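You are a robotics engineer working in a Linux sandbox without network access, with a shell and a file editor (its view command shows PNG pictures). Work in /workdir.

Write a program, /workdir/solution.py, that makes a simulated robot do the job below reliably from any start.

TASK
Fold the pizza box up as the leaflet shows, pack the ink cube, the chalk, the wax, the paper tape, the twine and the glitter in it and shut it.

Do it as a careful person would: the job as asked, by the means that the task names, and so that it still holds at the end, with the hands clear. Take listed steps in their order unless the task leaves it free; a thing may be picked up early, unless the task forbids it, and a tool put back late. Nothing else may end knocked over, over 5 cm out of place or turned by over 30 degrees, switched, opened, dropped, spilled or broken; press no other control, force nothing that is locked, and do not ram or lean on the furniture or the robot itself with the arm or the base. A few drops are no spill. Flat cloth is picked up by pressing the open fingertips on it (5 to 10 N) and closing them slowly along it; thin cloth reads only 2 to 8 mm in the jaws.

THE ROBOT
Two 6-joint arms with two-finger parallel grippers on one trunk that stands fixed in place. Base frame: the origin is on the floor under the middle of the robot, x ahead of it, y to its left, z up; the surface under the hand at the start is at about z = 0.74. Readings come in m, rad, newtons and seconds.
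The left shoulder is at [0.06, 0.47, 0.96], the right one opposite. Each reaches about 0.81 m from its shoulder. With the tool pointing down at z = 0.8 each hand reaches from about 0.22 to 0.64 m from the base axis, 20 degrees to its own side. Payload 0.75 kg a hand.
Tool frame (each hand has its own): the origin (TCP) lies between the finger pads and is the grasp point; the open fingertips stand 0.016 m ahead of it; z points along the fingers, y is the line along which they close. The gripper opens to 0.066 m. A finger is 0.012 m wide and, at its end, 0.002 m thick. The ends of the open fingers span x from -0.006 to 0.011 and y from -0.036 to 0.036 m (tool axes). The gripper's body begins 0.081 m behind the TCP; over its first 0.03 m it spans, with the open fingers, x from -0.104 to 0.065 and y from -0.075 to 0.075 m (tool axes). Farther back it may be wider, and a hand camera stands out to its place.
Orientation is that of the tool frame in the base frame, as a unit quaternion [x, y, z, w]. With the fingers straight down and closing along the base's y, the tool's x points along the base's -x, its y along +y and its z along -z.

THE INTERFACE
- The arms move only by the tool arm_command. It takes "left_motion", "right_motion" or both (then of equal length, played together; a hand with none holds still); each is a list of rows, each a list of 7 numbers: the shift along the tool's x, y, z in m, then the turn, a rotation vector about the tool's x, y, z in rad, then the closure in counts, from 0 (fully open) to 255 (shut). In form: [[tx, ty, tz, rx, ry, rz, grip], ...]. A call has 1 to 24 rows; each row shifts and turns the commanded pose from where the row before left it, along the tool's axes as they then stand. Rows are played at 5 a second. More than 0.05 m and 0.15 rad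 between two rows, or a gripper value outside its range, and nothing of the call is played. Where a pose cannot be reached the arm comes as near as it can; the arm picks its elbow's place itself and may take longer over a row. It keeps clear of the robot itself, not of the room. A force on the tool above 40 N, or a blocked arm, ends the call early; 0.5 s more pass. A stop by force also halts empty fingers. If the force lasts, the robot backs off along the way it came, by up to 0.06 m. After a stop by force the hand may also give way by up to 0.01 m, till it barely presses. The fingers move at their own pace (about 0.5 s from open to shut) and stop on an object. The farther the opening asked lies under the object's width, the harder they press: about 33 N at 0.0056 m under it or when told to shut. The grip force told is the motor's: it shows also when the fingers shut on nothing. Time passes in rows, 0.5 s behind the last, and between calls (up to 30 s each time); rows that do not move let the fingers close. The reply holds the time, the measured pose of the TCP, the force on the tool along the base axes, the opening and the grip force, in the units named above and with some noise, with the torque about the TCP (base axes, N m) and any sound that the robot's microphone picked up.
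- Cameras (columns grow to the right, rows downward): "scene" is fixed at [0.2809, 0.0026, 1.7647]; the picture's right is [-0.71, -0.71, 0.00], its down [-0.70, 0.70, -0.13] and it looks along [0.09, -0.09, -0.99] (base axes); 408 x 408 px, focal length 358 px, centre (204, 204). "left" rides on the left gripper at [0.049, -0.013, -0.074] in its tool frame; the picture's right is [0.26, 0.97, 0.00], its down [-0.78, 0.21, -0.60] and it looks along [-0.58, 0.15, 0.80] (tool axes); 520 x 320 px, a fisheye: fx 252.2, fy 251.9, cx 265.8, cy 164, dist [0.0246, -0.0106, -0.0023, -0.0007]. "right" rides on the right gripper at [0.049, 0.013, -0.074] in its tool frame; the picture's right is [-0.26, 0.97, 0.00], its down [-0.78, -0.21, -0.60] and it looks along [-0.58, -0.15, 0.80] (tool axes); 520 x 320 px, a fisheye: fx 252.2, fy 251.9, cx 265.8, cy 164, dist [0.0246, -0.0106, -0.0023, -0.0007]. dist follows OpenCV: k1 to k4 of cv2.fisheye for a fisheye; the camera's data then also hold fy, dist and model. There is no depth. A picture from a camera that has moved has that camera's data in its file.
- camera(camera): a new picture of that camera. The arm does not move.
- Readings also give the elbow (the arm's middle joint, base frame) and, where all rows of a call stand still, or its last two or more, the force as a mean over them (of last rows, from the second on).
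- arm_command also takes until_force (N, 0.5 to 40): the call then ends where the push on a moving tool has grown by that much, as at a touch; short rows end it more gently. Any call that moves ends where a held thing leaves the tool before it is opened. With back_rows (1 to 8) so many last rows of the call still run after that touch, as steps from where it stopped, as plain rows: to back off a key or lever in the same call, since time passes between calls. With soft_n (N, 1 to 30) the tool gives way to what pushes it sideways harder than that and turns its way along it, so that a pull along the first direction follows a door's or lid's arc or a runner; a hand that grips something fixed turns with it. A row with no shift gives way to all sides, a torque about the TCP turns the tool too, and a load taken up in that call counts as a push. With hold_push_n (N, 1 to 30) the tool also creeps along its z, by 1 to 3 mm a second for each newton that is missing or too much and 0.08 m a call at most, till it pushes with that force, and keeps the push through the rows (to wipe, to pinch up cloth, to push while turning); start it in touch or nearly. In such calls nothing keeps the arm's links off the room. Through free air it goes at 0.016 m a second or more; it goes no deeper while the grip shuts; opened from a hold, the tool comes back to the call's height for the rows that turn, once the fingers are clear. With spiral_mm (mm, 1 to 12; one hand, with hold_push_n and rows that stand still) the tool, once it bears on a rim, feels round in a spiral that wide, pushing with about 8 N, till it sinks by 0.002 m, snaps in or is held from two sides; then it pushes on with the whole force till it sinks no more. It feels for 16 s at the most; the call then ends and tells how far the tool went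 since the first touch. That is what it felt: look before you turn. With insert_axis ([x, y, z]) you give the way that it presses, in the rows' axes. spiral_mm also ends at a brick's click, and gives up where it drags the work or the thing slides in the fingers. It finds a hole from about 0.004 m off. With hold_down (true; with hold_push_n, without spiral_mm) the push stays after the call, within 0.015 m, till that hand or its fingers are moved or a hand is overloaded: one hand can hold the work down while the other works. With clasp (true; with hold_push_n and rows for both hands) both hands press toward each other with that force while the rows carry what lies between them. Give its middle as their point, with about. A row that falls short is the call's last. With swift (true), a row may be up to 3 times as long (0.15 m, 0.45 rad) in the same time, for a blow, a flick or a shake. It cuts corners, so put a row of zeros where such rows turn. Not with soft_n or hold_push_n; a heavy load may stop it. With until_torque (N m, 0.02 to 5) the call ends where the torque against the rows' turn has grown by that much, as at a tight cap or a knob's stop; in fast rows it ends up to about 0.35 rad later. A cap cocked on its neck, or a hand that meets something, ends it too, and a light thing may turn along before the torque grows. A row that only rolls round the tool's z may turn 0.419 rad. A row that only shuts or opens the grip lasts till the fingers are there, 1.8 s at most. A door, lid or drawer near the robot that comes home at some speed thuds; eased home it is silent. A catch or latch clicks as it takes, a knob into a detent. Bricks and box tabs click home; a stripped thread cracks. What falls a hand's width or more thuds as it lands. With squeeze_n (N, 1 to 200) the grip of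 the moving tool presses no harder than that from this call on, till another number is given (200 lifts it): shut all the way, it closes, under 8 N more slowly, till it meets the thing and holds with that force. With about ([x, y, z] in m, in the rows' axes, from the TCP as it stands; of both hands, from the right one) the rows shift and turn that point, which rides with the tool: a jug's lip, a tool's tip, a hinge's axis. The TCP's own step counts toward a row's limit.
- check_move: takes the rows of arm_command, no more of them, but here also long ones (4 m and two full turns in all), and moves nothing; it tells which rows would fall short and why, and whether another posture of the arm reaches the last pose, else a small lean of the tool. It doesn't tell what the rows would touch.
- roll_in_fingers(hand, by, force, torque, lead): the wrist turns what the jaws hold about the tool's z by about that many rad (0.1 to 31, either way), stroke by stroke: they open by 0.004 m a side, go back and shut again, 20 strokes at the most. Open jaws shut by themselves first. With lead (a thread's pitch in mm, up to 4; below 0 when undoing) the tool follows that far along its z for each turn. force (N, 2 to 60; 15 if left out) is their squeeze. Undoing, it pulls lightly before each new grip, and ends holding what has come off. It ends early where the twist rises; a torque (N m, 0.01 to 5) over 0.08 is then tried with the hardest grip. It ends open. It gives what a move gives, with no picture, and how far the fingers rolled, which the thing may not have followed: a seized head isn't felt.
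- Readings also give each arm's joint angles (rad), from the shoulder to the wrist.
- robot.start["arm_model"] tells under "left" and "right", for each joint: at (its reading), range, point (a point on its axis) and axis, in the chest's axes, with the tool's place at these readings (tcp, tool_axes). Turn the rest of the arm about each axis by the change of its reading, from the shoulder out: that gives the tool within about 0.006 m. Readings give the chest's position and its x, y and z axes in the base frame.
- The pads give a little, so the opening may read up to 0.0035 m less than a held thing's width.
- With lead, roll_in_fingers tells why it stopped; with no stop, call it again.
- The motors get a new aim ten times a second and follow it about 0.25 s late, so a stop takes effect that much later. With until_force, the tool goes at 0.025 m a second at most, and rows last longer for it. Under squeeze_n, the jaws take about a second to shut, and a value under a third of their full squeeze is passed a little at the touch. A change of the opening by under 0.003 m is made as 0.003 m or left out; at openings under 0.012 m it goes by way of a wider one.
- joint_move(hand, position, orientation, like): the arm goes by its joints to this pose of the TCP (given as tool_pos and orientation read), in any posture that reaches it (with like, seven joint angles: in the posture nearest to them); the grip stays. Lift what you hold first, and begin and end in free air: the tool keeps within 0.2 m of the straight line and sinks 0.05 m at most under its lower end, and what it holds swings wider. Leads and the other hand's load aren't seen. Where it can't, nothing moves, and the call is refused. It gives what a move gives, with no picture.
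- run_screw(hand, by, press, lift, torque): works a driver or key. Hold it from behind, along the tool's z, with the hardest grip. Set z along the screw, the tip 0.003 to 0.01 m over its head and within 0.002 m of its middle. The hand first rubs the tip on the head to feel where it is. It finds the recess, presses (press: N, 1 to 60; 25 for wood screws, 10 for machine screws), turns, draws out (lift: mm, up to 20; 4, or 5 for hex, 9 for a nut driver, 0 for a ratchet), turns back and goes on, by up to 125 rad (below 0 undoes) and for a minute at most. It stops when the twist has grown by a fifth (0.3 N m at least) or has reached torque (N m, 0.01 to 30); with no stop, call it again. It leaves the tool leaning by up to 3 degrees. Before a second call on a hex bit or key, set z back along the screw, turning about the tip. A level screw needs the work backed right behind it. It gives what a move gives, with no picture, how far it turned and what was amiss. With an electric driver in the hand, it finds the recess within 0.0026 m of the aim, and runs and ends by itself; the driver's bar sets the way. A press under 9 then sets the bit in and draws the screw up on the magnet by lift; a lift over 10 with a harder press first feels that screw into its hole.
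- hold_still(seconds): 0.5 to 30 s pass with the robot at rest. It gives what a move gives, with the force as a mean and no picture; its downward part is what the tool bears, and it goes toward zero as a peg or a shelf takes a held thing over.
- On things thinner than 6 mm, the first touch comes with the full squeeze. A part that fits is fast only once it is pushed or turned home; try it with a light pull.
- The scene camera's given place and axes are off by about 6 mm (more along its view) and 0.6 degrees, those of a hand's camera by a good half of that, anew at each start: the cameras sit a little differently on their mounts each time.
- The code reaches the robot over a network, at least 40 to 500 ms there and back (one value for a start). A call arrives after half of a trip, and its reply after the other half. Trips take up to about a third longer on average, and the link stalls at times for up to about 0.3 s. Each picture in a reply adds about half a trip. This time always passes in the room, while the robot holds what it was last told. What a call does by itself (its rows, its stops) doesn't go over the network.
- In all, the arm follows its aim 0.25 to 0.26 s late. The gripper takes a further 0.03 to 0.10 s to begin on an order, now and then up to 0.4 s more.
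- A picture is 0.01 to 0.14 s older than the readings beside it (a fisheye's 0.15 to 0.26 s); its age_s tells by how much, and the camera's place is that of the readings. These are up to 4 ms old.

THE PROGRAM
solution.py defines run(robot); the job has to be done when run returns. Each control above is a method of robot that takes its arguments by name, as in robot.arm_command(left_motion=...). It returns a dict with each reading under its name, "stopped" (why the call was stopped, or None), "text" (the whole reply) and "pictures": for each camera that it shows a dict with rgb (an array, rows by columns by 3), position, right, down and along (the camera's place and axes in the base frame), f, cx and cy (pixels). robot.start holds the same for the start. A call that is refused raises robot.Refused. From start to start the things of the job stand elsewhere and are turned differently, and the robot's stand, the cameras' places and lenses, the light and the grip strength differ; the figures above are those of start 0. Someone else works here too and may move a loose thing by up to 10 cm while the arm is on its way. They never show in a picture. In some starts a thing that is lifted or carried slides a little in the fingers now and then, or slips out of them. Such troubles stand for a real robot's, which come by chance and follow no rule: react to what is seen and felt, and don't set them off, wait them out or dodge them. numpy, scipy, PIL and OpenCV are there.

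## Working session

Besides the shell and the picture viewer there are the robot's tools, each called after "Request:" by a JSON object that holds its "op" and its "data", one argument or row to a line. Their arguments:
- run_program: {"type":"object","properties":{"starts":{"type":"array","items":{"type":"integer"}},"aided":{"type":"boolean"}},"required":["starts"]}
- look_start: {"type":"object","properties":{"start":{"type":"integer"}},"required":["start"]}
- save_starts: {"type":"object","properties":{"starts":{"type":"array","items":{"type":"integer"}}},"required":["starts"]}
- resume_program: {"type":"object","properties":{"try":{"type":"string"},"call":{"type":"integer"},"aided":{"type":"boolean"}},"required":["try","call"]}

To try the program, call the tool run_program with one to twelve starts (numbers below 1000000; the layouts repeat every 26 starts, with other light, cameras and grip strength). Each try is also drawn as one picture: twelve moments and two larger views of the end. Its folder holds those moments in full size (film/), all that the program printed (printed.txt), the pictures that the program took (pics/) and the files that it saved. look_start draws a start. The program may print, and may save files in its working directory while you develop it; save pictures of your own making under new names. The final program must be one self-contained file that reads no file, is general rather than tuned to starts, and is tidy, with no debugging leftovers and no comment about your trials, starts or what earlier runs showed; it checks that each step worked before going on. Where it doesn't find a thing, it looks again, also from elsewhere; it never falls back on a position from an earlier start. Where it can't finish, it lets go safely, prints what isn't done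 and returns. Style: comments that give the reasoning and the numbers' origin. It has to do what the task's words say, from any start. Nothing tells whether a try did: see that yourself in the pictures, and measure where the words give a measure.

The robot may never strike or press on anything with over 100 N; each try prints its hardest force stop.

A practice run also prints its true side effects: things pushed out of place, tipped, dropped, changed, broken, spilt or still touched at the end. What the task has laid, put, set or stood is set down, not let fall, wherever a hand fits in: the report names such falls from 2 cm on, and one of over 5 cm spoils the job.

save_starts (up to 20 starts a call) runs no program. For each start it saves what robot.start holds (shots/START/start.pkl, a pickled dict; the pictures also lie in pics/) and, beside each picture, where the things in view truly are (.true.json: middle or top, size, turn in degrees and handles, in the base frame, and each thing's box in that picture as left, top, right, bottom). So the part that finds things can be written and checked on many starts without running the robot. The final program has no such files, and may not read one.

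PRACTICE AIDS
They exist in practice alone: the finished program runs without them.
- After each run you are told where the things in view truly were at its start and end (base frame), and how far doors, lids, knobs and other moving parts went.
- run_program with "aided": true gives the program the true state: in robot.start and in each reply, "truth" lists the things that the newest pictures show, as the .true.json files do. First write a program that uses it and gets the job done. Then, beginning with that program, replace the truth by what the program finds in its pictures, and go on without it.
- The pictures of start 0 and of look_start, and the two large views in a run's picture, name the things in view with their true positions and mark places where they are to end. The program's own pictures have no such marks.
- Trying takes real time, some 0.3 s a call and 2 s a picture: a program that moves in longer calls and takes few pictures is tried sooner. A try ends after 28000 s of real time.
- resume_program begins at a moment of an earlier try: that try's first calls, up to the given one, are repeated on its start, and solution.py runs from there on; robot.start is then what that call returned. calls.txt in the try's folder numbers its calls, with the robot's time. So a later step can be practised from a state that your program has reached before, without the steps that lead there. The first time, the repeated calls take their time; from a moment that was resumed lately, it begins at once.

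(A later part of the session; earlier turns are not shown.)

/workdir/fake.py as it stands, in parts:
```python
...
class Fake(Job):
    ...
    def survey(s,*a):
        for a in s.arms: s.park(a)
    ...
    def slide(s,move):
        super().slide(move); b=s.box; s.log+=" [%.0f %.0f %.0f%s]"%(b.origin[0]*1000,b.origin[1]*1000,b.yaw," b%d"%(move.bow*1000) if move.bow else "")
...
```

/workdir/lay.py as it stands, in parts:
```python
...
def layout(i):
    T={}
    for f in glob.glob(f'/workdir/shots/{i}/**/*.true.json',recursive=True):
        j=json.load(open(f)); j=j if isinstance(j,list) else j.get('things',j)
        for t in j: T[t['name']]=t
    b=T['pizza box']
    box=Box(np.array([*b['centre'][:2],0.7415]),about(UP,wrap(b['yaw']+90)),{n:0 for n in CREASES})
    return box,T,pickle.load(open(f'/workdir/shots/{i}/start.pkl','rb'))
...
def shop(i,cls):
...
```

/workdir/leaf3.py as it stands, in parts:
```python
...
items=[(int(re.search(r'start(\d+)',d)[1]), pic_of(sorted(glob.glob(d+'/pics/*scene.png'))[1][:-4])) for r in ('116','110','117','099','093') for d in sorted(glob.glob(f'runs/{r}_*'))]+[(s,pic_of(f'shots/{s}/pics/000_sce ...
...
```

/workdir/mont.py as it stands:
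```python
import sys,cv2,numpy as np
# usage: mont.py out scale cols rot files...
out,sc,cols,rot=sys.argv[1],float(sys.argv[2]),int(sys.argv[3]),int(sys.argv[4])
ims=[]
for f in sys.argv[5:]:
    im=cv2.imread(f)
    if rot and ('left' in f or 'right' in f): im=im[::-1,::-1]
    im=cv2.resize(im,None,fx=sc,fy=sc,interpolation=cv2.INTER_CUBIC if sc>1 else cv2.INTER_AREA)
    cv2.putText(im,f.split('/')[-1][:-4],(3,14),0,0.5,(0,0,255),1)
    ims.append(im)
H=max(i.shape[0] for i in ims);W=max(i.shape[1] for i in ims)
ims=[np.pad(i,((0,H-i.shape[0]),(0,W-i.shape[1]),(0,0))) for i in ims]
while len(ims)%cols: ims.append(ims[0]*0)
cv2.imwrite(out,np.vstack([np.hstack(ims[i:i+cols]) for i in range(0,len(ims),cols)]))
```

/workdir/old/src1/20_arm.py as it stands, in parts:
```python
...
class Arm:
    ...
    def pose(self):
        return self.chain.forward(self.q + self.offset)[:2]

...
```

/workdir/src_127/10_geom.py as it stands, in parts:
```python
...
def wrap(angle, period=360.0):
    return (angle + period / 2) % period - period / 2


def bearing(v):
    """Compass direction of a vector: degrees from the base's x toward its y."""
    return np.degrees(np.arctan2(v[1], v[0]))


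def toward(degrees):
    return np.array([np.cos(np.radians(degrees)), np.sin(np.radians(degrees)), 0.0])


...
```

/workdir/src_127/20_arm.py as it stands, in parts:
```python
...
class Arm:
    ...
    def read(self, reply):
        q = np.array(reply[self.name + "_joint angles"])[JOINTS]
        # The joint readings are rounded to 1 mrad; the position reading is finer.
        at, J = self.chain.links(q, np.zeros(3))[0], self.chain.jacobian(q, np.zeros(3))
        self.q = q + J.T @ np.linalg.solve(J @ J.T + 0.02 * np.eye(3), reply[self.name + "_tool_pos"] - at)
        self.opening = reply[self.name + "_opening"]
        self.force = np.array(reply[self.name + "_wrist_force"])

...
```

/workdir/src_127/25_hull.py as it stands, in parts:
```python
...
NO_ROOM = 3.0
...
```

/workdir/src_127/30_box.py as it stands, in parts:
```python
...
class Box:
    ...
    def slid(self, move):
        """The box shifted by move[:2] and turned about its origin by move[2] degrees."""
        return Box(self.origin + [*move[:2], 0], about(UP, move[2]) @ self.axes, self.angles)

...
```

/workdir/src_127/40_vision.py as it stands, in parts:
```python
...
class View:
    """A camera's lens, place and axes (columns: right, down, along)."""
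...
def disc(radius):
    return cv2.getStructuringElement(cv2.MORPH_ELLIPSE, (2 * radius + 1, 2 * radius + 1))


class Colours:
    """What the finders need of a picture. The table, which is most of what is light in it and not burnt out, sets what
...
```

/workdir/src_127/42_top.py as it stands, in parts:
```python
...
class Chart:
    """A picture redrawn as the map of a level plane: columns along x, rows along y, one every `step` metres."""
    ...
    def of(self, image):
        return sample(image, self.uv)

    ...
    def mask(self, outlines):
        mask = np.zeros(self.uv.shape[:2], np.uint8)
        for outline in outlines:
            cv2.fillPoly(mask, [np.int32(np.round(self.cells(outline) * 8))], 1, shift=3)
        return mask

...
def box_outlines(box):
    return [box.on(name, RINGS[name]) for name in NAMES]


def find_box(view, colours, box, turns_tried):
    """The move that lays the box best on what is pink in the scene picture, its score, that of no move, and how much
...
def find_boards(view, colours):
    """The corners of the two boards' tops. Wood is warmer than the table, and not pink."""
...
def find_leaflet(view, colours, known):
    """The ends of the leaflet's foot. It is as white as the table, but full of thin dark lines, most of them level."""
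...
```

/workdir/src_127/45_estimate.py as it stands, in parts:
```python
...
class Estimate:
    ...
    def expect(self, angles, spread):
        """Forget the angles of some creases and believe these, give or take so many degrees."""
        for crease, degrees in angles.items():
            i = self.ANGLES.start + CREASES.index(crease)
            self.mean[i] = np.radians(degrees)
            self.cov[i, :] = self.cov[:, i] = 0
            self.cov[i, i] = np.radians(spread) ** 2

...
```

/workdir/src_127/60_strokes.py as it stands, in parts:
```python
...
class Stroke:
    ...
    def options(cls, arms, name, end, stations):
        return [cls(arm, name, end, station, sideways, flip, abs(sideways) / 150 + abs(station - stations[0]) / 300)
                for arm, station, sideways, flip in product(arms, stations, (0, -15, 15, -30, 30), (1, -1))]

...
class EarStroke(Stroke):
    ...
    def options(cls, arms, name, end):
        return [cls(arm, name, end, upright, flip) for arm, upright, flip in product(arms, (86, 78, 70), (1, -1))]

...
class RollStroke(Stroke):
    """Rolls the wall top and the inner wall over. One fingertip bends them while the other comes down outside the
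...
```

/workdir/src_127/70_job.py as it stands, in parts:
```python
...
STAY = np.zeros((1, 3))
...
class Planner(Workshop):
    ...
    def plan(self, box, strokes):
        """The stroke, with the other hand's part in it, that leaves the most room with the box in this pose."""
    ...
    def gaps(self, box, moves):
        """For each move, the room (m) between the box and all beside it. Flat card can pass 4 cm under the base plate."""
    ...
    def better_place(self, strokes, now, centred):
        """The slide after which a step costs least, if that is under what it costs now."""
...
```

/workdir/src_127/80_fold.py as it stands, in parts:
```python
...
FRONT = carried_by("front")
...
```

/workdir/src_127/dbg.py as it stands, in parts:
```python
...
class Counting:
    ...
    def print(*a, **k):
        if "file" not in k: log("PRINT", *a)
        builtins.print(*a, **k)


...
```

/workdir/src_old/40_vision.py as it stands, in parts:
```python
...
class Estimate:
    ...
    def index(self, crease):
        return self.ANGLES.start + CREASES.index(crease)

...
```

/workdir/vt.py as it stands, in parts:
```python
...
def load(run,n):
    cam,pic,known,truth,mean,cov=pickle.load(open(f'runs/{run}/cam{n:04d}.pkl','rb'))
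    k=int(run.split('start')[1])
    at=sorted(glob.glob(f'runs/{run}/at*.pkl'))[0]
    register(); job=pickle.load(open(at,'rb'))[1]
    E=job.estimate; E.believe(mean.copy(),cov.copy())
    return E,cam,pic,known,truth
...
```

View /workdir/v/sheet_127a.png

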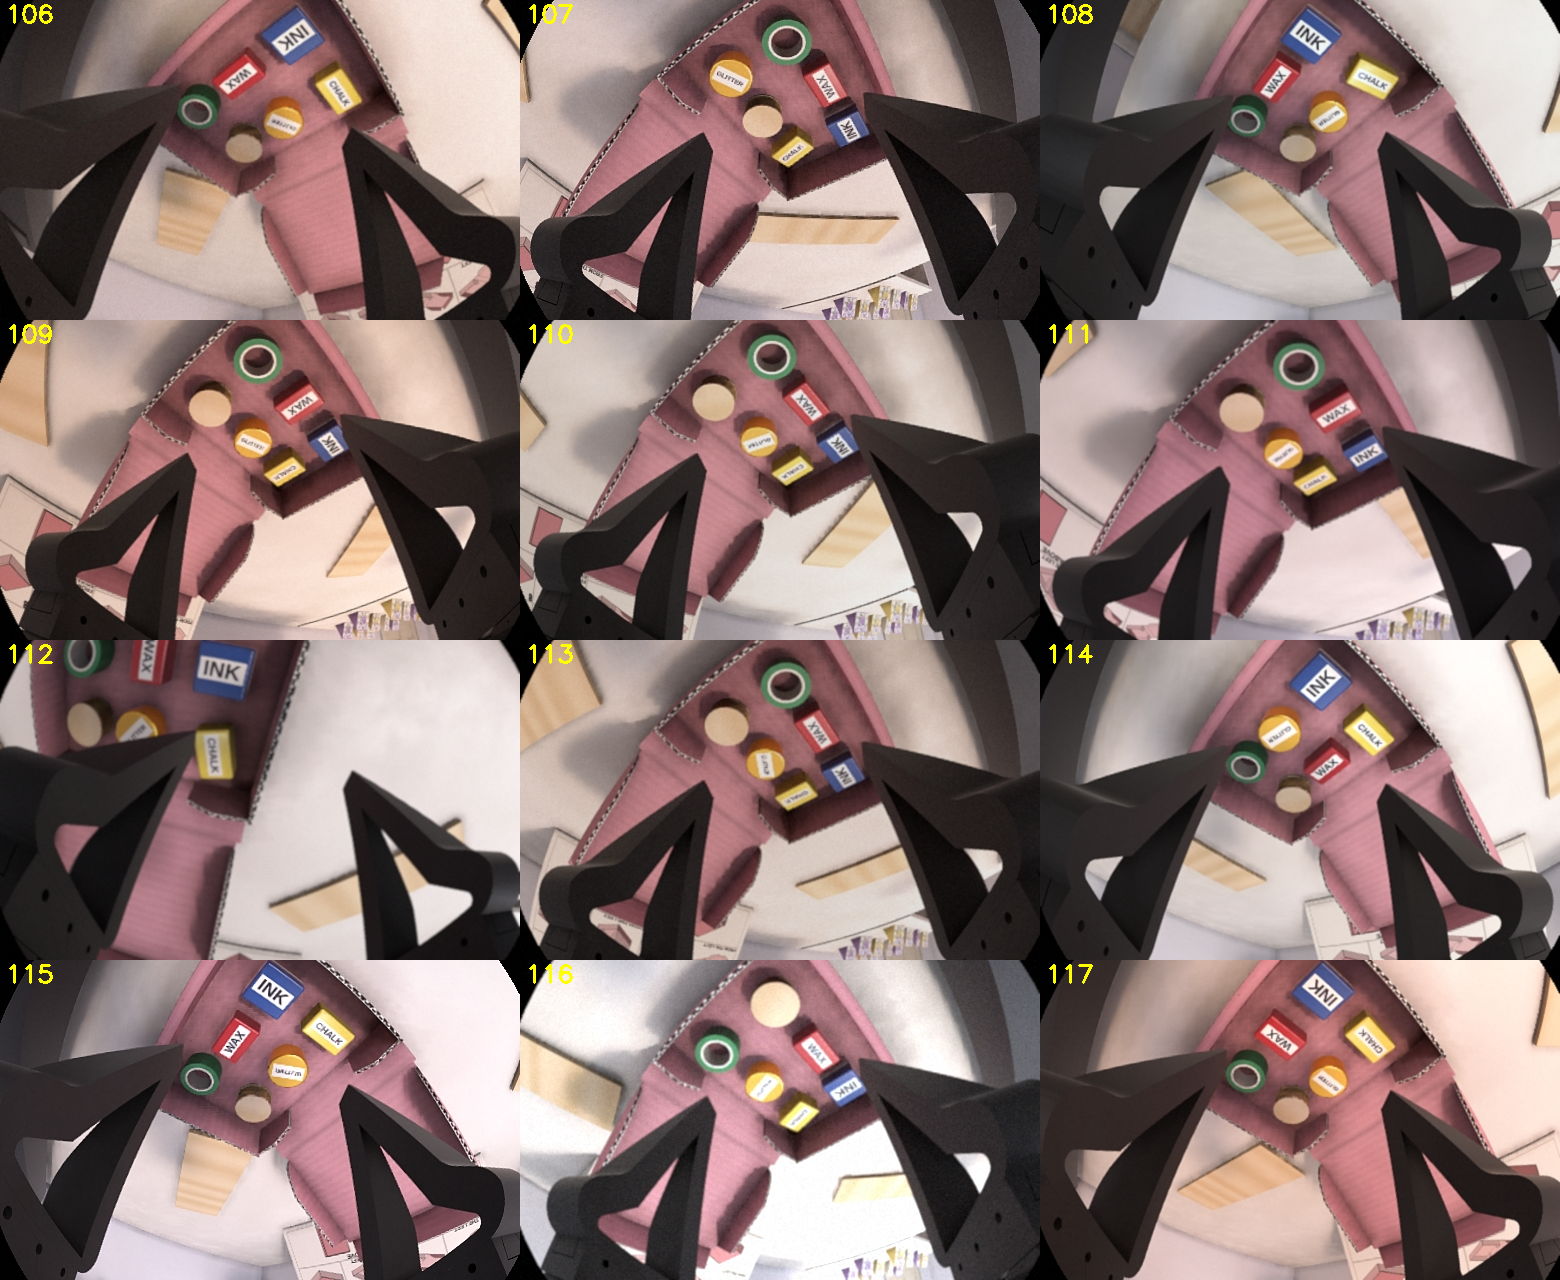

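View /workdir/v/sheet_127b.png

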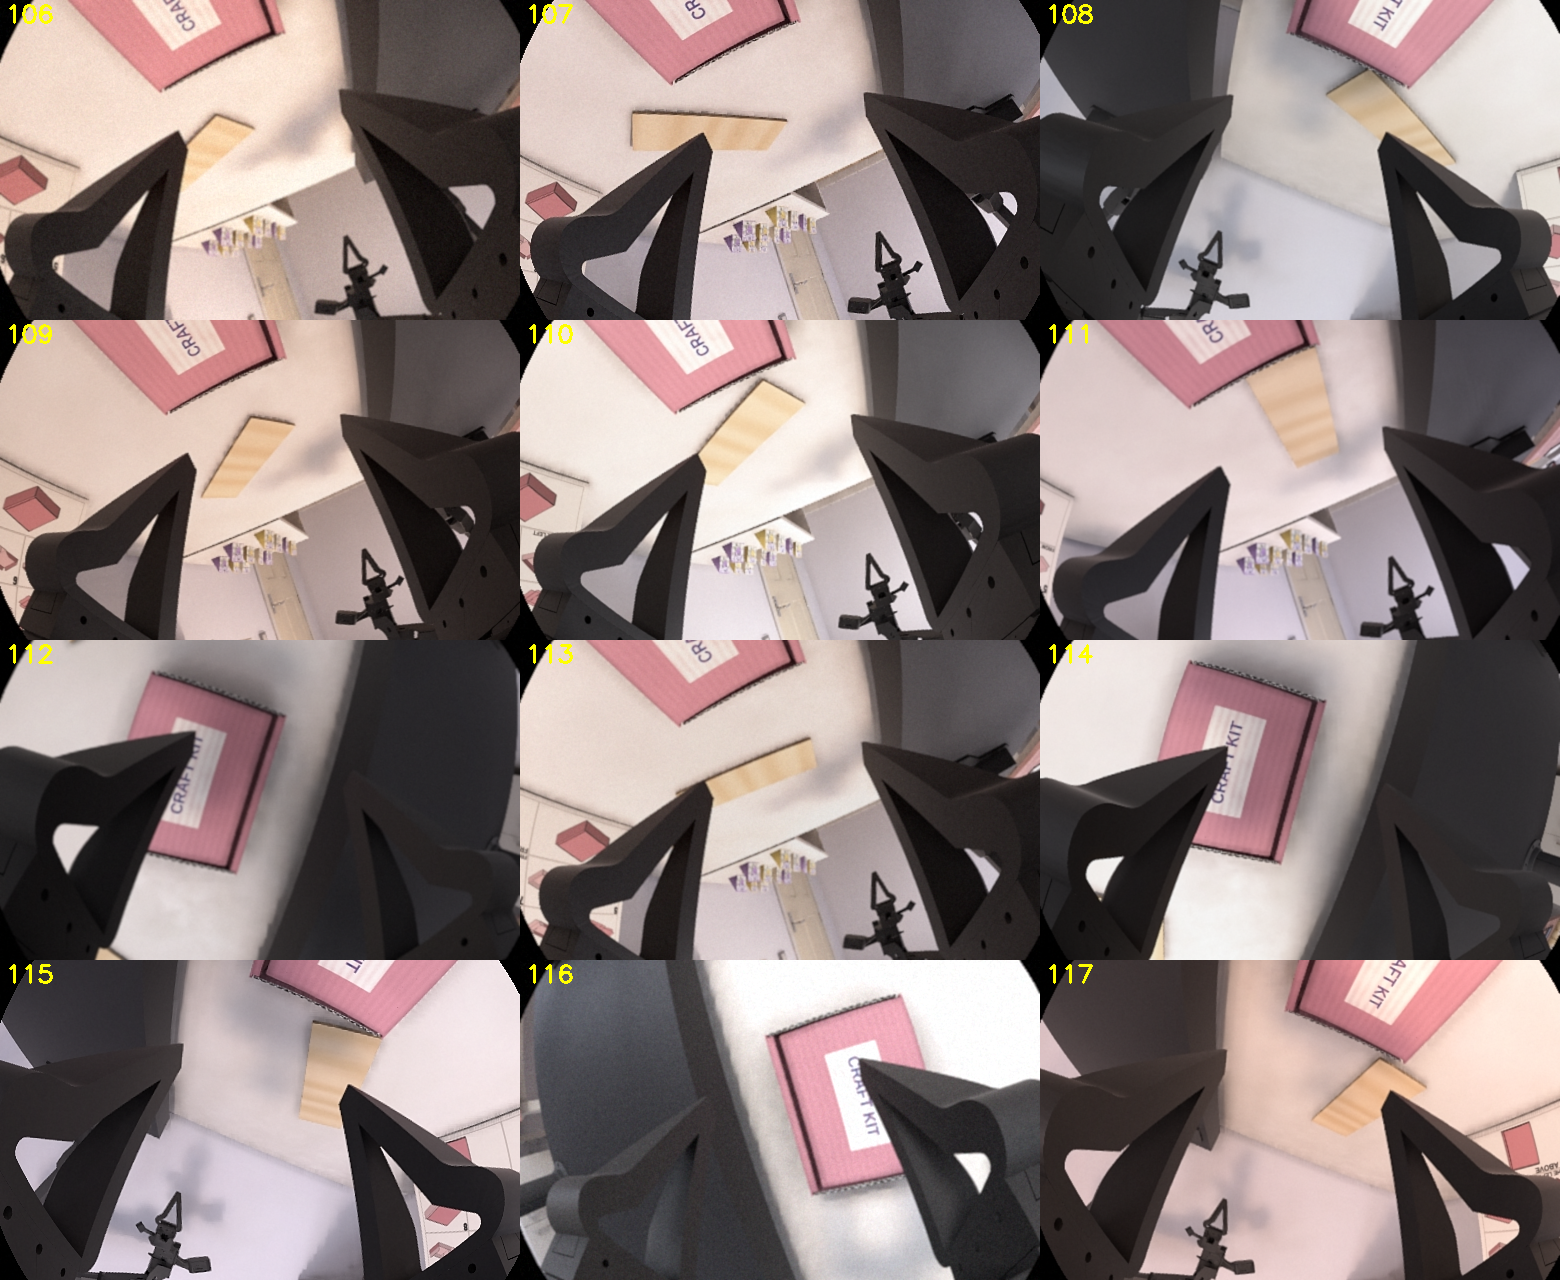

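```bash
cd /workdir; python3 - <<'P'
import glob,cv2,numpy as np
L=[]
for d in sorted(glob.glob('runs/127_start*')):
    im=cv2.imread(sorted(glob.glob(d+'/film/*.png'))[-1]); h,w=im.shape[:2]
    im=cv2.resize(im[int(h*.2):int(h*.85),int(w*.15):int(w*.9)],(400,346),interpolation=cv2.INTER_CUBIC); cv2.putText(im,d.split('start')[1],(5,22),0,0.8,(0,0,255),2); L.append(im)
cv2.imwrite('v/end127.png',np.vstack([np.hstack(L[i:i+4]) for i in range(0,12,4)]))
P
grep camera runs/127_start116/calls.txt | awk '$2>400 && $2<1000' | tr '\n' ';'; ls runs/127_start116/pics | grep scene.png | tr '\n' ' '; cat runs/127_start116/pics/$(ls runs/127_start116/pics | grep scene.json | sed -n 12p) | head -c 600
```

```text
169 414.3 s camera;174 433.1 s camera;175 433.4 s camera;181 446.8 s camera;184 457.9 s camera;186 470.5 s camera;190 478.0 s camera;191 478.4 s camera;197 499.5 s camera;202 516.0 s camera;203 516.4 s camera;209 529.0 s camera;211 535.8 s camera;215 544.6 s camera;216 544.9 s camera;233 563.7 s camera;247 596.1 s camera;254 642.9 s camera;256 655.2 s camera;258 688.8 s camera;260 701.1 s camera;262 734.7 s camera;264 747.2 s camera;266 780.8 s camera;268 792.4 s camera;270 826.0 s camera;272 839.2 s camera;275 859.3 s camera;276 859.7 s camera;282 871.4 s camera;285 882.9 s camera;289 890.4 s camera;290 890.7 s camera;321 937.8 s camera;325 957.1 s camera;326 957.5 s camera;332 971.2 s camera;334 976.0 s camera;338 984.7 s camera;339 985.0 s camera;000_scene.png 003_scene.png 032_scene.png 041_scene.png 089_scene.png 134_scene.png 147_scene.png 157_scene.png 164_scene.png 177_scene.png 186_scene.png 192_scene.png 205_scene.png 216_scene.png 222_scene.png 235_scene.png 249_scene.png 290_scene.png 295_scene.png 300_scene.png 305_scene.png 310_scene.png 315_scene.png 329_scene.png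 366_scene.png 379_scene.png 412_scene.png 427_scene.png 458_scene.png 473_scene.png 503_scene.png 519_scene.png 533_scene.png 650_scene.png {"position": [0.2011, -0.0113, 1.7744], "right": [0.3334, -0.9428, 0.0], "down": [-0.9093, -0.3216, -0.2642], "along": [0.249, 0.0881, -0.9645], "f": 319.7, "cx": 204.0, "cy": 204.0, "age_s": 0.074}
```

View /workdir/v/end127.png

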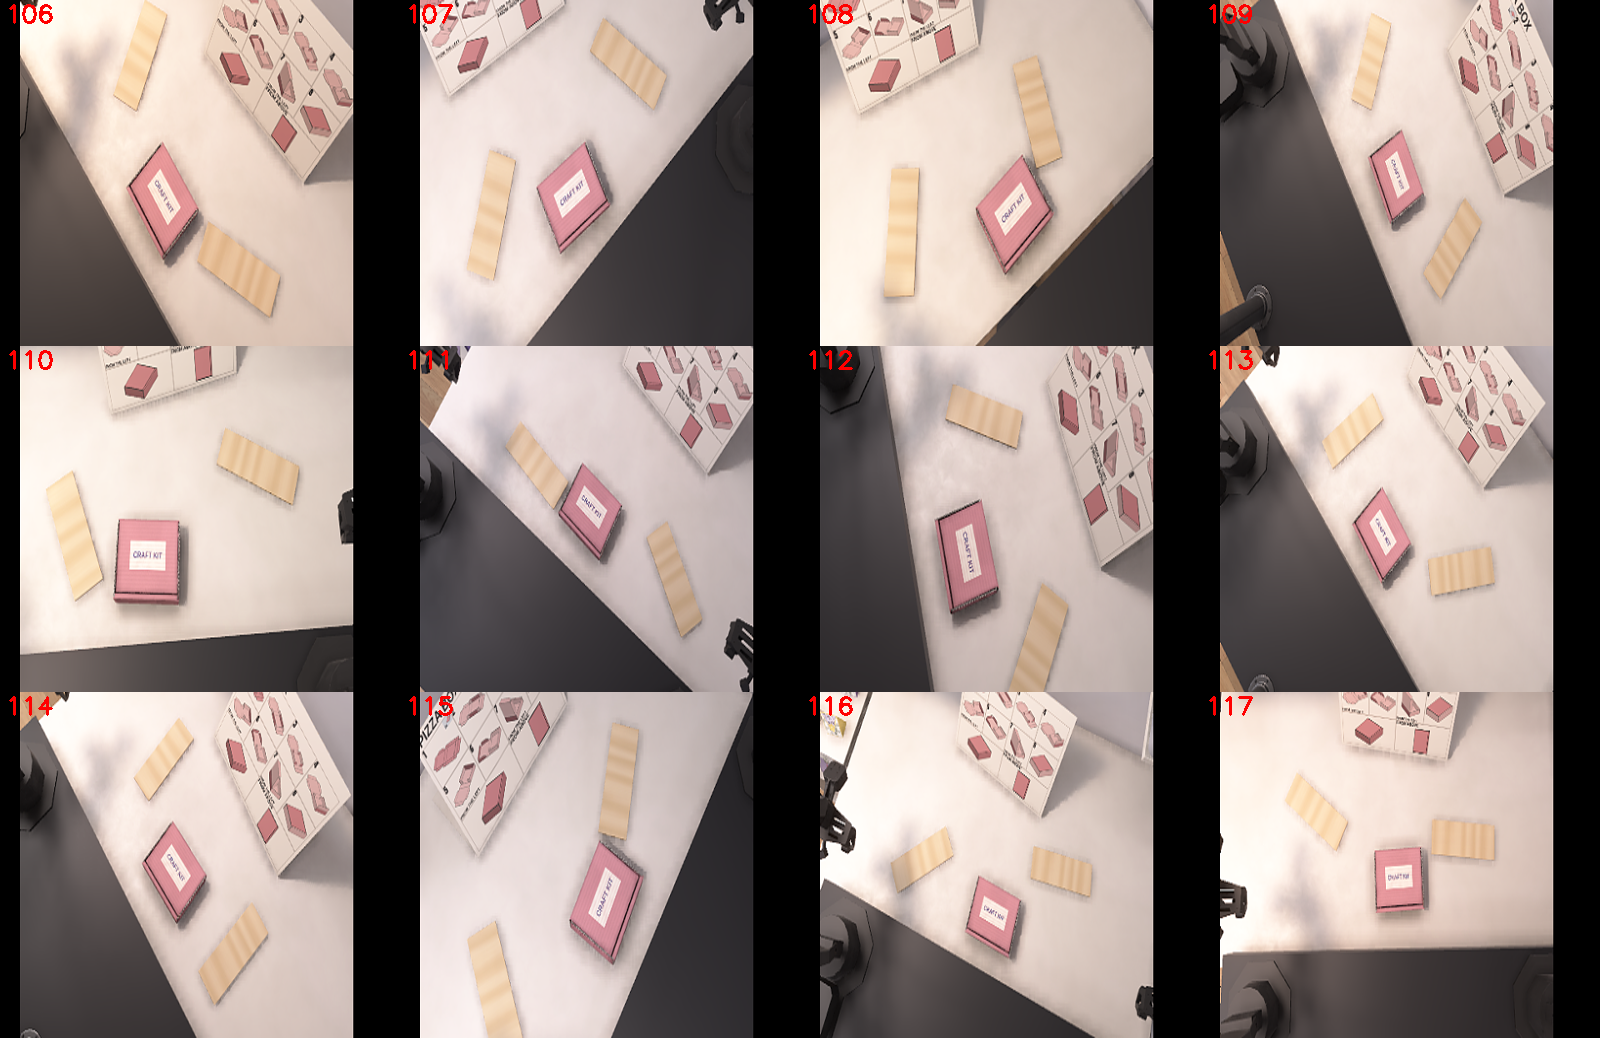

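```bash
cd /workdir; export OMP_NUM_THREADS=1 OPENBLAS_NUM_THREADS=1; cat > t45.py <<'P'
from lay import *
from PIL import Image
def state(n,pose=(0.33,0.0,50)):
    d='runs/127_start116/pics/%03d_scene'%n
    pic=json.load(open(d+'.json')); pic['rgb']=np.array(Image.open(d+'.png').convert('RGB'))
    W=shop(12,Job); E=W.estimate
    E.expect({"side+":84,"side-":84,"front ear+":86,"front ear-":86,"back ear+":86,"back ear-":86,"front":48,"top":29,"inner":3},2)
    E.mean[E.POSE]=[pose[0],pose[1],np.radians(pose[2])]
    W.overview=lambda:(pic,Colours(pic,[])); W.survey(); W.survey()
    return W
if __name__=="__main__":
  for n in map(int,sys.argv[1:]):
    W=state(n); b=W.box
    print(n,(b.origin[:2]*1000).round(),round(b.yaw),{k:round(b.angles[k]) for k in FRONT},'leaflet',np.round(np.array(W.leaflet)[:,:2]*1000).tolist(),'gap',W.gaps(b,STAY)*1000,flush=True)
    S=RollStroke.options(W.arms); t0=time.time(); p=W.plan(b,S); print(' now',p.total,NO_ROOM)
    log_=[]
    gf,pl=W.grip_for,W.plan
    def g(box,slide):
        o=gf(box,slide); log_.append([(slide.move*[1000,1000,1]).round().tolist(),slide.bow,round(o[0],2)]); return o
    def q(box,s):
        o=pl(box,s); log_[-1].append(round(o.total,2)); return o
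    W.grip_for,W.plan=g,q
    print(' slide',W.better_place(S,p.total,False),round(time.time()-t0),len(log_)); print(log_[:40])
P
(python3 t45.py 315 > f_a.txt 2>&1 &); python3 t45.py 290; sleep 3; cat f_a.txt; grep -n "NO_ROOM =" -B1 -A12 src/25_hull.py
```

```text
290 [352. -40.] 49 {'front': 48, 'top': 28, 'inner': 3} leaflet [[532.0, -69.0], [772.0, 364.0]] gap [15.5]
 now 3.0 3.0
 slide Slide(move=array([0., 0., 0.]), bow=0) 5 3
[[[30.0, 0.0, 8.0], 0, np.float64(0.0), np.float64(1.54)], [[30.0, 30.0, 0.0], 0, np.float64(0.0), np.float64(1.07)], [[15.0, -30.0, 8.0], 0, np.float64(0.0), 3.0]]
315 [349. -61.] 49 {'front': 48, 'top': 28, 'inner': 2} leaflet [[620.0, -147.0], [710.0, 321.0]] gap [-4.]
55-
56:NO_ROOM = 3.0
57-
58-
59-def tight(share):
60-    """The cost of having only this share of the room that is wanted: up to 1, and beyond all limits with none."""
61-    return np.maximum(0.0, 1 - share) ** 2 + 2 * NO_ROOM * (share < 0)
62-
63-
64-def overtaxed(lag):
65-    return tight((1.6 * LAG - lag) / (0.7 * LAG))
66-
67-
68-def crowding(arm, aims, obstacles, limit=np.inf):
```

```bash
cd /workdir; export OMP_NUM_THREADS=1 OPENBLAS_NUM_THREADS=1; cat f_a.txt; (python3 t45.py 295 300 > f_b.txt 2>&1 &); python3 t45.py 305 310; sleep 10; cat f_b.txt; grep -h "survey" runs/*_start{12,38,64,90}/log.txt 2>/dev/null | cut -c1-130 | tail -5; python3 mont.py v/m116.png 1.6 3 0 runs/127_start116/pics/{003,192,290}_scene.png
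```

```text
315 [349. -61.] 49 {'front': 48, 'top': 28, 'inner': 2} leaflet [[620.0, -147.0], [710.0, 321.0]] gap [-4.]
 now 3.0 3.0
 slide Slide(move=array([  0. ,   0.1, -16. ]), bow=0) 10 3
[[[15.0, 90.0, -48.0], 0, np.float64(0.0), np.float64(2.57)], [[45.0, 60.0, -16.0], 0, np.float64(0.0), np.float64(1.18)], [[45.0, 90.0, -16.0], 0, np.float64(0.0), np.float64(0.73)]]
305 [352. -42.] 49 {'front': 48, 'top': 29, 'inner': 3} leaflet [[524.0, -85.0], [772.0, 362.0]] gap [14.7]
 now 3.0 3.0
 slide Slide(move=array([0., 0., 0.]), bow=0) 6 3
[[[30.0, 0.0, 8.0], 0, np.float64(0.0), np.float64(1.64)], [[30.0, 30.0, 0.0], 0, np.float64(0.0), np.float64(1.07)], [[15.0, -30.0, 8.0], 0, np.float64(0.0), 3.0]]
310 [347. -37.] 49 {'front': 47, 'top': 29, 'inner': 3} leaflet [[537.0, -46.0], [772.0, 378.0]] gap [16.5]
 now 3.0 3.0
 slide Slide(move=array([0., 0., 0.]), bow=0) 10 10
[[[30.0, 0.0, 8.0], 0, np.float64(0.0), np.float64(1.91)], [[30.0, 30.0, 0.0], 0, np.float64(0.0), np.float64(1.58)], [[15.0, 60.0, -8.0], 0, np.float64(0.0), 3.0], [[15.0, -30.0, 8.0], 0, np.float64(0.0), 3.0], [[0.0, 15.0, 0.0], 0, np.float64(0.0), 3.0], [[-15.0, -15.0, 8.0], 0, np.float64(0.0), 3.0], [[15.0, -30.0, 24.0], 0, np.float64(0.0), 3.0], [[-15.0, -45.0, 8.0], 0, np.float64(0.0), 3.0], [[-15.0, 60.0, -16.0], 0, np.float64(0.0), 3.0], [[-15.0, 90.0, -24.0], 0, np.float64(0.0), 3.0]]
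295 [349. -43.] 49 {'front': 47, 'top': 28, 'inner': 3} leaflet [[562.0, -101.0], [809.0, 365.0]] gap [15.1]
 now 3.0 3.0
 slide Slide(move=array([ 0.,  0., -8.]), bow=0) 6 3
[[[45.0, 45.0, -8.0], 0, np.float64(0.0), np.float64(0.69)], [[60.0, 75.0, -8.0], 0, np.float64(0.0), 3.0], [[90.0, 75.0, 0.0], 0, np.float64(0.0), 3.0]]
300 [352. -41.] 49 {'front': 47, 'top': 29, 'inner': 3} leaflet [[563.0, -100.0], [812.0, 368.0]] gap [16.8]
 now 3.0 3.0
 slide Slide(move=array([ 0.,  0., -8.]), bow=0) 6 3
[[[45.0, 45.0, -8.0], 0, np.float64(0.0), np.float64(0.72)], [[45.0, 90.0, -16.0], 0, np.float64(0.0), np.float64(1.23)], [[75.0, 60.0, 0.0], 0, np.float64(0.0), 3.0]]
[4] survey [370.  53.  -7.] 1.00 [10.5 -6.1 -0.1] boards 2 leaflet [[619.0, -125.0], [710.0, 344.0]] ink c:0.86/12 chalk:0.95/12 w
[26] survey [365.  54.  -7.] 1.00 [ 5.  -5.1 -0.2] boards 2 leaflet [[613.0, -124.0], [704.0, 346.0]] ink c:0.86/7 chalk:0.96/7 wa
[4] survey [361.  52.  -8.] 0.97 [ 1.4 -6.8 -0.6] boards 2 leaflet [[610.0, -124.0], [724.0, 414.0]] ink c:0.64/9 chalk:0.96/8 wax
[26] survey [365.  54.  -7.] 0.97 [ 5.4 -4.7 -0.2] boards 2 leaflet [[616.0, -122.0], [717.0, 400.0]] ink c:0.73/7 chalk:0.96/8 wa
[361] survey [314.  29.   0.] 0.90 [ 6.4 -2.9 -0.9] boards 2 leaflet [[615.0, -121.0], [730.0, 419.0]] ink c:0.71/9 chalk:0.96/9 w
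```

View /workdir/v/m116.png

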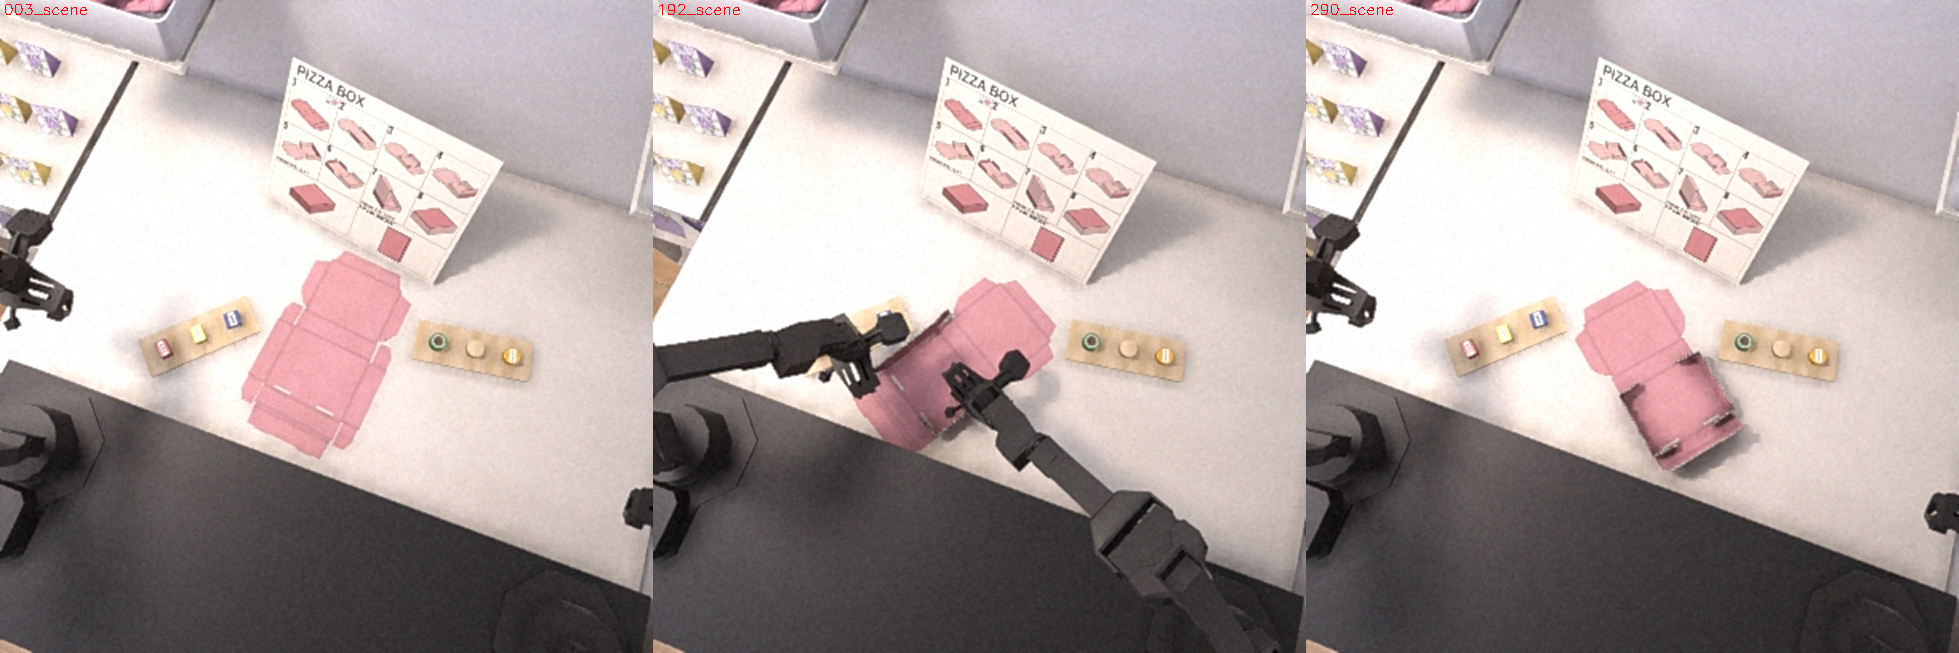

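```bash
cd /workdir; export OMP_NUM_THREADS=1 OPENBLAS_NUM_THREADS=1; cat > t46.py <<'P'
# gather the leaflet's strokes from the first survey picture of many tries
from lay import *
from PIL import Image
data=[]
files=[]
for d in sorted(glob.glob('runs/*_start*')):
    r=int(d.split('/')[1].split('_')[0])
    if r not in (116,117,118,119,123,125,127): continue
    p=sorted(glob.glob(d+'/pics/*_scene.png'),key=lambda f:int(f.split('/')[-1].split('_')[0]))
    if len(p)>2: files+=[(d,f) for f in p[1:3]]
files+=[('runs/127_start116','runs/127_start116/pics/%d_scene.png'%n) for n in (290,295,300,305,310,315)]
for d,f in files:
    pic=json.load(open(f[:-4]+'.json')); pic['rgb']=np.array(Image.open(f).convert('RGB'))
    i=int(d.split('start')[1]); v=View(pic); C=Colours(pic,[])
    box,T,s=layout(i%26)
    if int(f.split('/')[-1].split('_')[0])>100: box=box.slid(np.array([-0.01,-0.1,56]))
    move,*_=find_box(v,C,box,range(-12,13,3)); known=box_outlines(box.slid(move))+find_boards(v,C)
    data.append((i,f,pic,known))
pickle.dump(data,open('leafdata.pkl','wb')); print(len(data))
P
time python3 t46.py; cat > t47.py <<'P'
from lay import *
import collections
data=pickle.load(open('leafdata.pkl','rb')); by=collections.defaultdict(list)
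for i,f,pic,known in data:
    e=find_leaflet(View(pic),Colours(pic,[]),known)
    by[i%26].append((i,None if e is None else (round(wrap(bearing(e[1]-e[0])-90)),round(1000*np.interp(0,[e[0][1],e[1][1]],[e[0][0],e[1][0]])))))
for k,v in sorted(by.items()):
    m=np.median([x[1] for x in v if x[1]],0)
    print(k,len(v),m,[x for x in v if x[1] is None or abs(x[1][0]-m[0])>3 or abs(x[1][1]-m[1])>25])
P
time python3 t47.py
```

```text
150
0 4 [-13.5 691. ] []
1 4 [ 10. 754.] []
2 6 [  5. 631.] []
3 4 [-10.5 692.5] []
4 4 [-10.  706.5] []
5 8 [ -4. 667.] [(57, (-4, 704)), (57, (-4, 704))]
6 4 [ 10.  657.5] []
7 6 [-12. 701.] []
8 4 [  1.5 682.5] []
9 4 [  2.5 660.5] []
10 8 [ -9.5 632. ] []
11 8 [ -3.5 665. ] []
12 12 [-29.  586.5] [(64, (-11, 632)), (64, (-11, 632)), (90, (-11, 643)), (90, (-11, 644)), (116, (-12, 641))]
13 10 [ -7. 642.] []
14 8 [ -9. 719.] []
15 6 [  2. 639.] []
16 6 [  5. 719.] [(68, (5, 745))]
17 6 [ 18. 709.] []
18 6 [  1. 649.] []
19 4 [  7. 707.] []
20 4 [  5. 649.] []
21 4 [ -2.  674.5] []
22 4 [  7.  633.5] []
23 4 [  3.  661.5] []
24 6 [ -4. 684.] []
25 6 [ -7. 643.] []
real	4m7.552s
user	4m6.957s
sys	0m0.507s

real	0m13.144s
user	0m11.886s
sys	0m1.526s
```

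```bash
cd /workdir; export OMP_NUM_THREADS=1 OPENBLAS_NUM_THREADS=1; cat > t48.py <<'P'
from lay import *
import collections
data=pickle.load(open('leafdata.pkl','rb'))
res=collections.defaultdict(list)
for i,f,pic,known in data:
    view,colours=View(pic),Colours(pic,[])
    chart = Chart(view)
    lines = cv2.morphologyEx(colours.light, cv2.MORPH_BLACKHAT, disc(2)) / colours.light
    unknown = (cv2.dilate(chart.mask(known), disc(3)) == 0) & (chart.points[..., 0] > 0.5)
    ink = unknown & (chart.of(lines * colours.free) > 0.06)
    parts = cv2.connectedComponents(cv2.dilate(np.uint8(ink), disc(6)))[1]
    sheet = unknown & (parts == np.bincount(parts[ink], minlength=1).argmax())
    pink=chart.of(colours.pink*colours.free)
    for name,m in (('old',sheet&ink),('nopink2',sheet&ink&(cv2.dilate(np.uint8(pink>0.17),disc(2))==0)),('nopink3',sheet&ink&(cv2.dilate(np.uint8(pink>0.25),disc(3))==0))):
        strokes=chart.points[m]
        def sharpness(degrees):
            counts = np.convolve(np.bincount(np.int32(strokes @ toward(degrees) / 0.003)), [1, 2, 1])
            return ((counts[2:] - counts[:-2]) ** 2).sum()
        D=np.arange(-30,31); s=np.array([sharpness(d) for d in D]); b=D[s.argmax()]
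        res[name].append((i,b,s.max()/s[abs(D-b)>6].max()))
for k,v in res.items():
    a=np.array(v); o=np.array(res['old'])
    print(k,'margin pct',np.percentile(a[:,2],[0,5,25,50]).round(2).tolist(),'changed',[(int(x[0]),int(y[1]),int(x[1]),round(x[2],2)) for x,y in zip(a,o) if abs(x[1]-y[1])>1 or x[0]==116])
P
python3 t48.py
```

```text
old margin pct [1.26, 1.46, 2.84, 3.54] changed [(116, -29, -29, np.float64(1.33)), (116, -29, -29, np.float64(1.26)), (116, -29, -29, np.float64(1.28)), (116, -29, -29, np.float64(1.28)), (116, -29, -29, np.float64(1.27)), (116, -29, -29, np.float64(1.27)), (116, -29, -29, np.float64(1.39)), (116, -12, -12, np.float64(1.47))]
nopink2 margin pct [1.04, 2.29, 6.98, 9.59] changed [(116, -29, -12, np.float64(1.1)), (116, -29, -12, np.float64(1.31)), (116, -29, -13, np.float64(1.25)), (116, -29, -12, np.float64(1.27)), (116, -29, -12, np.float64(1.1)), (116, -29, -12, np.float64(1.19)), (116, -29, -28, np.float64(1.04)), (116, -12, -12, np.float64(2.25))]
nopink3 margin pct [1.07, 1.8, 4.86, 7.17] changed [(116, -29, -28, np.float64(1.14)), (116, -29, -29, np.float64(1.2)), (116, -29, -29, np.float64(1.07)), (116, -29, -29, np.float64(1.13)), (116, -29, -29, np.float64(1.09)), (116, -29, -29, np.float64(1.09)), (116, -29, -29, np.float64(1.17)), (116, -12, -12, np.float64(1.77))]
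```

```bash
cd /workdir; export OMP_NUM_THREADS=1 OPENBLAS_NUM_THREADS=1; python3 - <<'P'
from lay import *
data=pickle.load(open('leafdata.pkl','rb')); L=[]
for i,f,pic,known in [d for d in data if d[0]==116][::7]+[d for d in data if d[0]==90][:1]:
    view,colours=View(pic),Colours(pic,[])
    chart = Chart(view)
    lines = cv2.morphologyEx(colours.light, cv2.MORPH_BLACKHAT, disc(2)) / colours.light
    unknown = (cv2.dilate(chart.mask(known), disc(3)) == 0) & (chart.points[..., 0] > 0.5)
    ink = unknown & (chart.of(lines * colours.free) > 0.06)
    parts = cv2.connectedComponents(cv2.dilate(np.uint8(ink), disc(6)))[1]
    sheet = unknown & (parts == np.bincount(parts[ink], minlength=1).argmax())
    pink=chart.of(colours.pink*colours.free)
    im=np.ascontiguousarray(chart.of(pic['rgb'])[...,::-1]); im[sheet&ink]=(255,0,0); im[sheet&ink&(cv2.dilate(np.uint8(pink>0.17),disc(2))==0)]=(0,160,0)
    L.append(cv2.resize(im[:,100:],None,fx=2.4,fy=2.4,interpolation=cv2.INTER_NEAREST))
cv2.imwrite('v/lf.png',np.hstack(L))
P
```

```text
(no output)
```

View /workdir/v/lf.png

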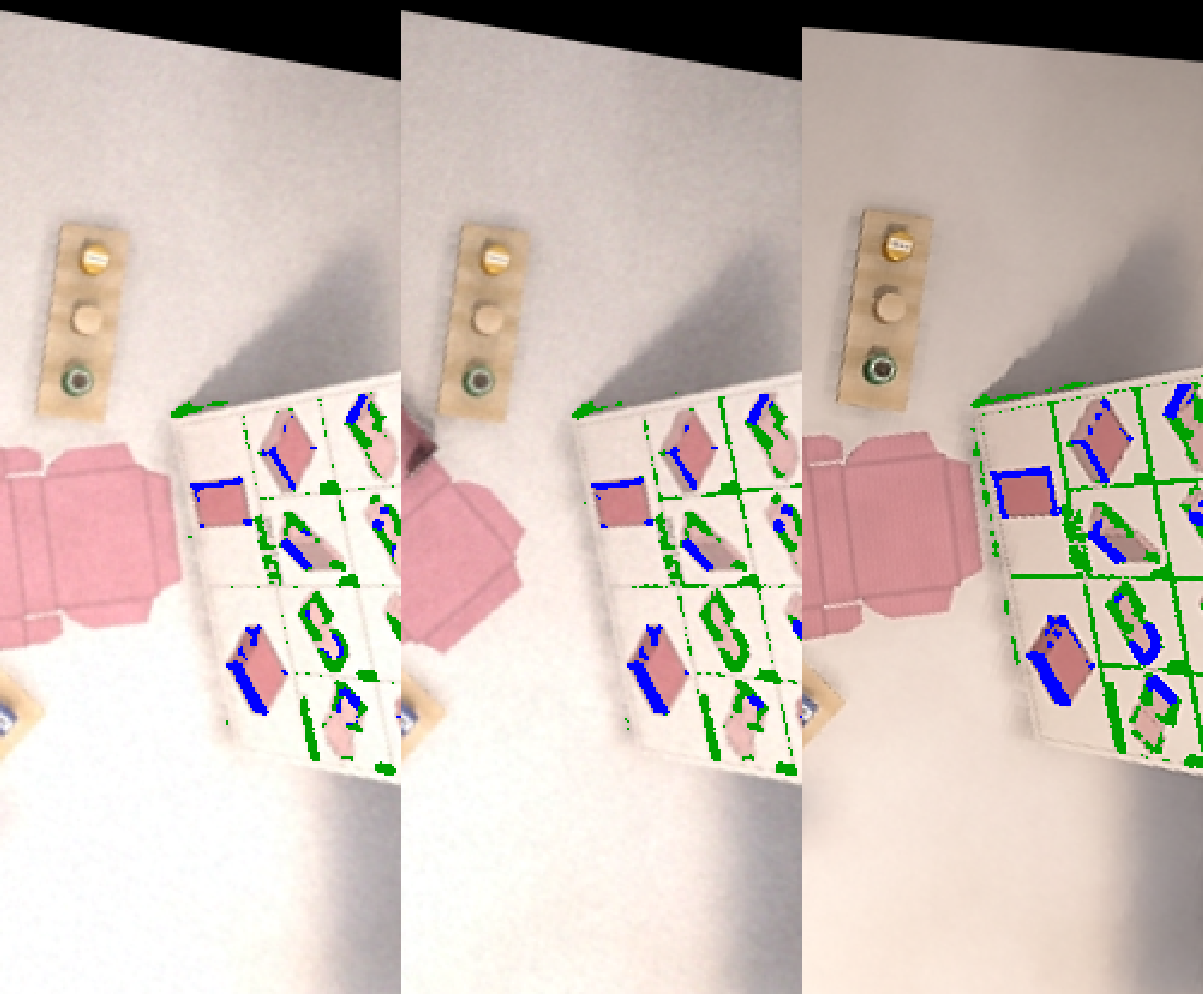

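```bash
cd /workdir; export OMP_NUM_THREADS=1 OPENBLAS_NUM_THREADS=1; python3 - <<'P'
s=open('t48.py').read()
a=s.index("    for name,m in"); b=s.index("        strokes=chart")
s=s[:a]+"""    ln=chart.of(lines*colours.free)
    for name,m in [('old',sheet&ink)]+[(f'{t}/{p}',sheet&(ln>t)&(cv2.dilate(np.uint8(pink>p),disc(2))==0)) for t in (0.03,0.04,0.06) for p in (0.1,0.13,0.17)]:
"""+s[b:]
s=s.replace("round(x[2],2)) for x,y in zip(a,o) if abs(x[1]-y[1])>1 or x[0]==116]","round(float(x[2]),1)) for x,y in zip(a,o) if abs(x[1]-y[1])>1]")
open('t48.py','w').write(s)
P
python3 t48.py
```

```text
old margin pct [1.26, 1.46, 2.84, 3.54] changed []
0.03/0.1 margin pct [4.05, 6.45, 10.99, 13.55] changed [(116, -29, -12, 8.5), (116, -29, -12, 7.8), (116, -29, -12, 6.3), (116, -29, -12, 6.9), (116, -29, -12, 6.7), (116, -29, -12, 8.5), (116, -29, -11, 7.7)]
0.03/0.13 margin pct [3.98, 6.09, 10.38, 13.52] changed [(116, -29, -12, 8.2), (116, -29, -12, 7.1), (116, -29, -12, 5.9), (116, -29, -12, 6.4), (116, -29, -12, 6.3), (116, -29, -12, 8.1), (116, -29, -11, 6.3)]
0.03/0.17 margin pct [2.94, 4.25, 9.11, 11.63] changed [(116, -29, -12, 4.4), (116, -29, -12, 4.4), (116, -29, -12, 3.9), (116, -29, -12, 3.9), (116, -29, -12, 3.0), (116, -29, -12, 4.6), (116, -29, -12, 2.9)]
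0.04/0.1 margin pct [3.98, 5.49, 11.26, 13.51] changed [(116, -29, -12, 6.0), (116, -29, -12, 5.9), (116, -29, -12, 4.9), (116, -29, -12, 5.2), (116, -29, -12, 5.5), (116, -29, -12, 6.4), (116, -29, -12, 5.6)]
0.04/0.13 margin pct [3.91, 4.97, 10.8, 13.52] changed [(116, -29, -12, 5.6), (116, -29, -12, 5.4), (116, -29, -12, 4.6), (116, -29, -12, 4.9), (116, -29, -12, 5.1), (116, -29, -12, 6.0), (116, -29, -12, 5.1)]
0.04/0.17 margin pct [2.22, 3.69, 9.34, 11.16] changed [(116, -29, -12, 2.9), (116, -29, -12, 3.2), (116, -29, -12, 2.8), (116, -29, -12, 2.7), (116, -29, -12, 2.2), (116, -29, -12, 3.3), (116, -29, -12, 2.4)]
0.06/0.1 margin pct [2.62, 3.23, 8.19, 12.14] changed [(116, -29, -12, 2.7), (116, -29, -12, 2.9), (116, -29, -12, 3.1), (116, -29, -12, 2.8), (116, -29, -13, 2.8), (116, -29, -12, 2.9), (116, -29, -12, 2.6)]
0.06/0.13 margin pct [2.28, 2.75, 7.92, 12.13] changed [(116, -29, -12, 2.4), (116, -29, -12, 2.4), (116, -29, -12, 2.4), (116, -29, -12, 2.5), (116, -29, -13, 2.5), (116, -29, -12, 2.6), (116, -29, -12, 2.3)]
0.06/0.17 margin pct [1.04, 2.29, 6.98, 9.59] changed [(116, -29, -12, 1.1), (116, -29, -12, 1.3), (116, -29, -13, 1.2), (116, -29, -12, 1.3), (116, -29, -12, 1.1), (116, -29, -12, 1.2)]
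```

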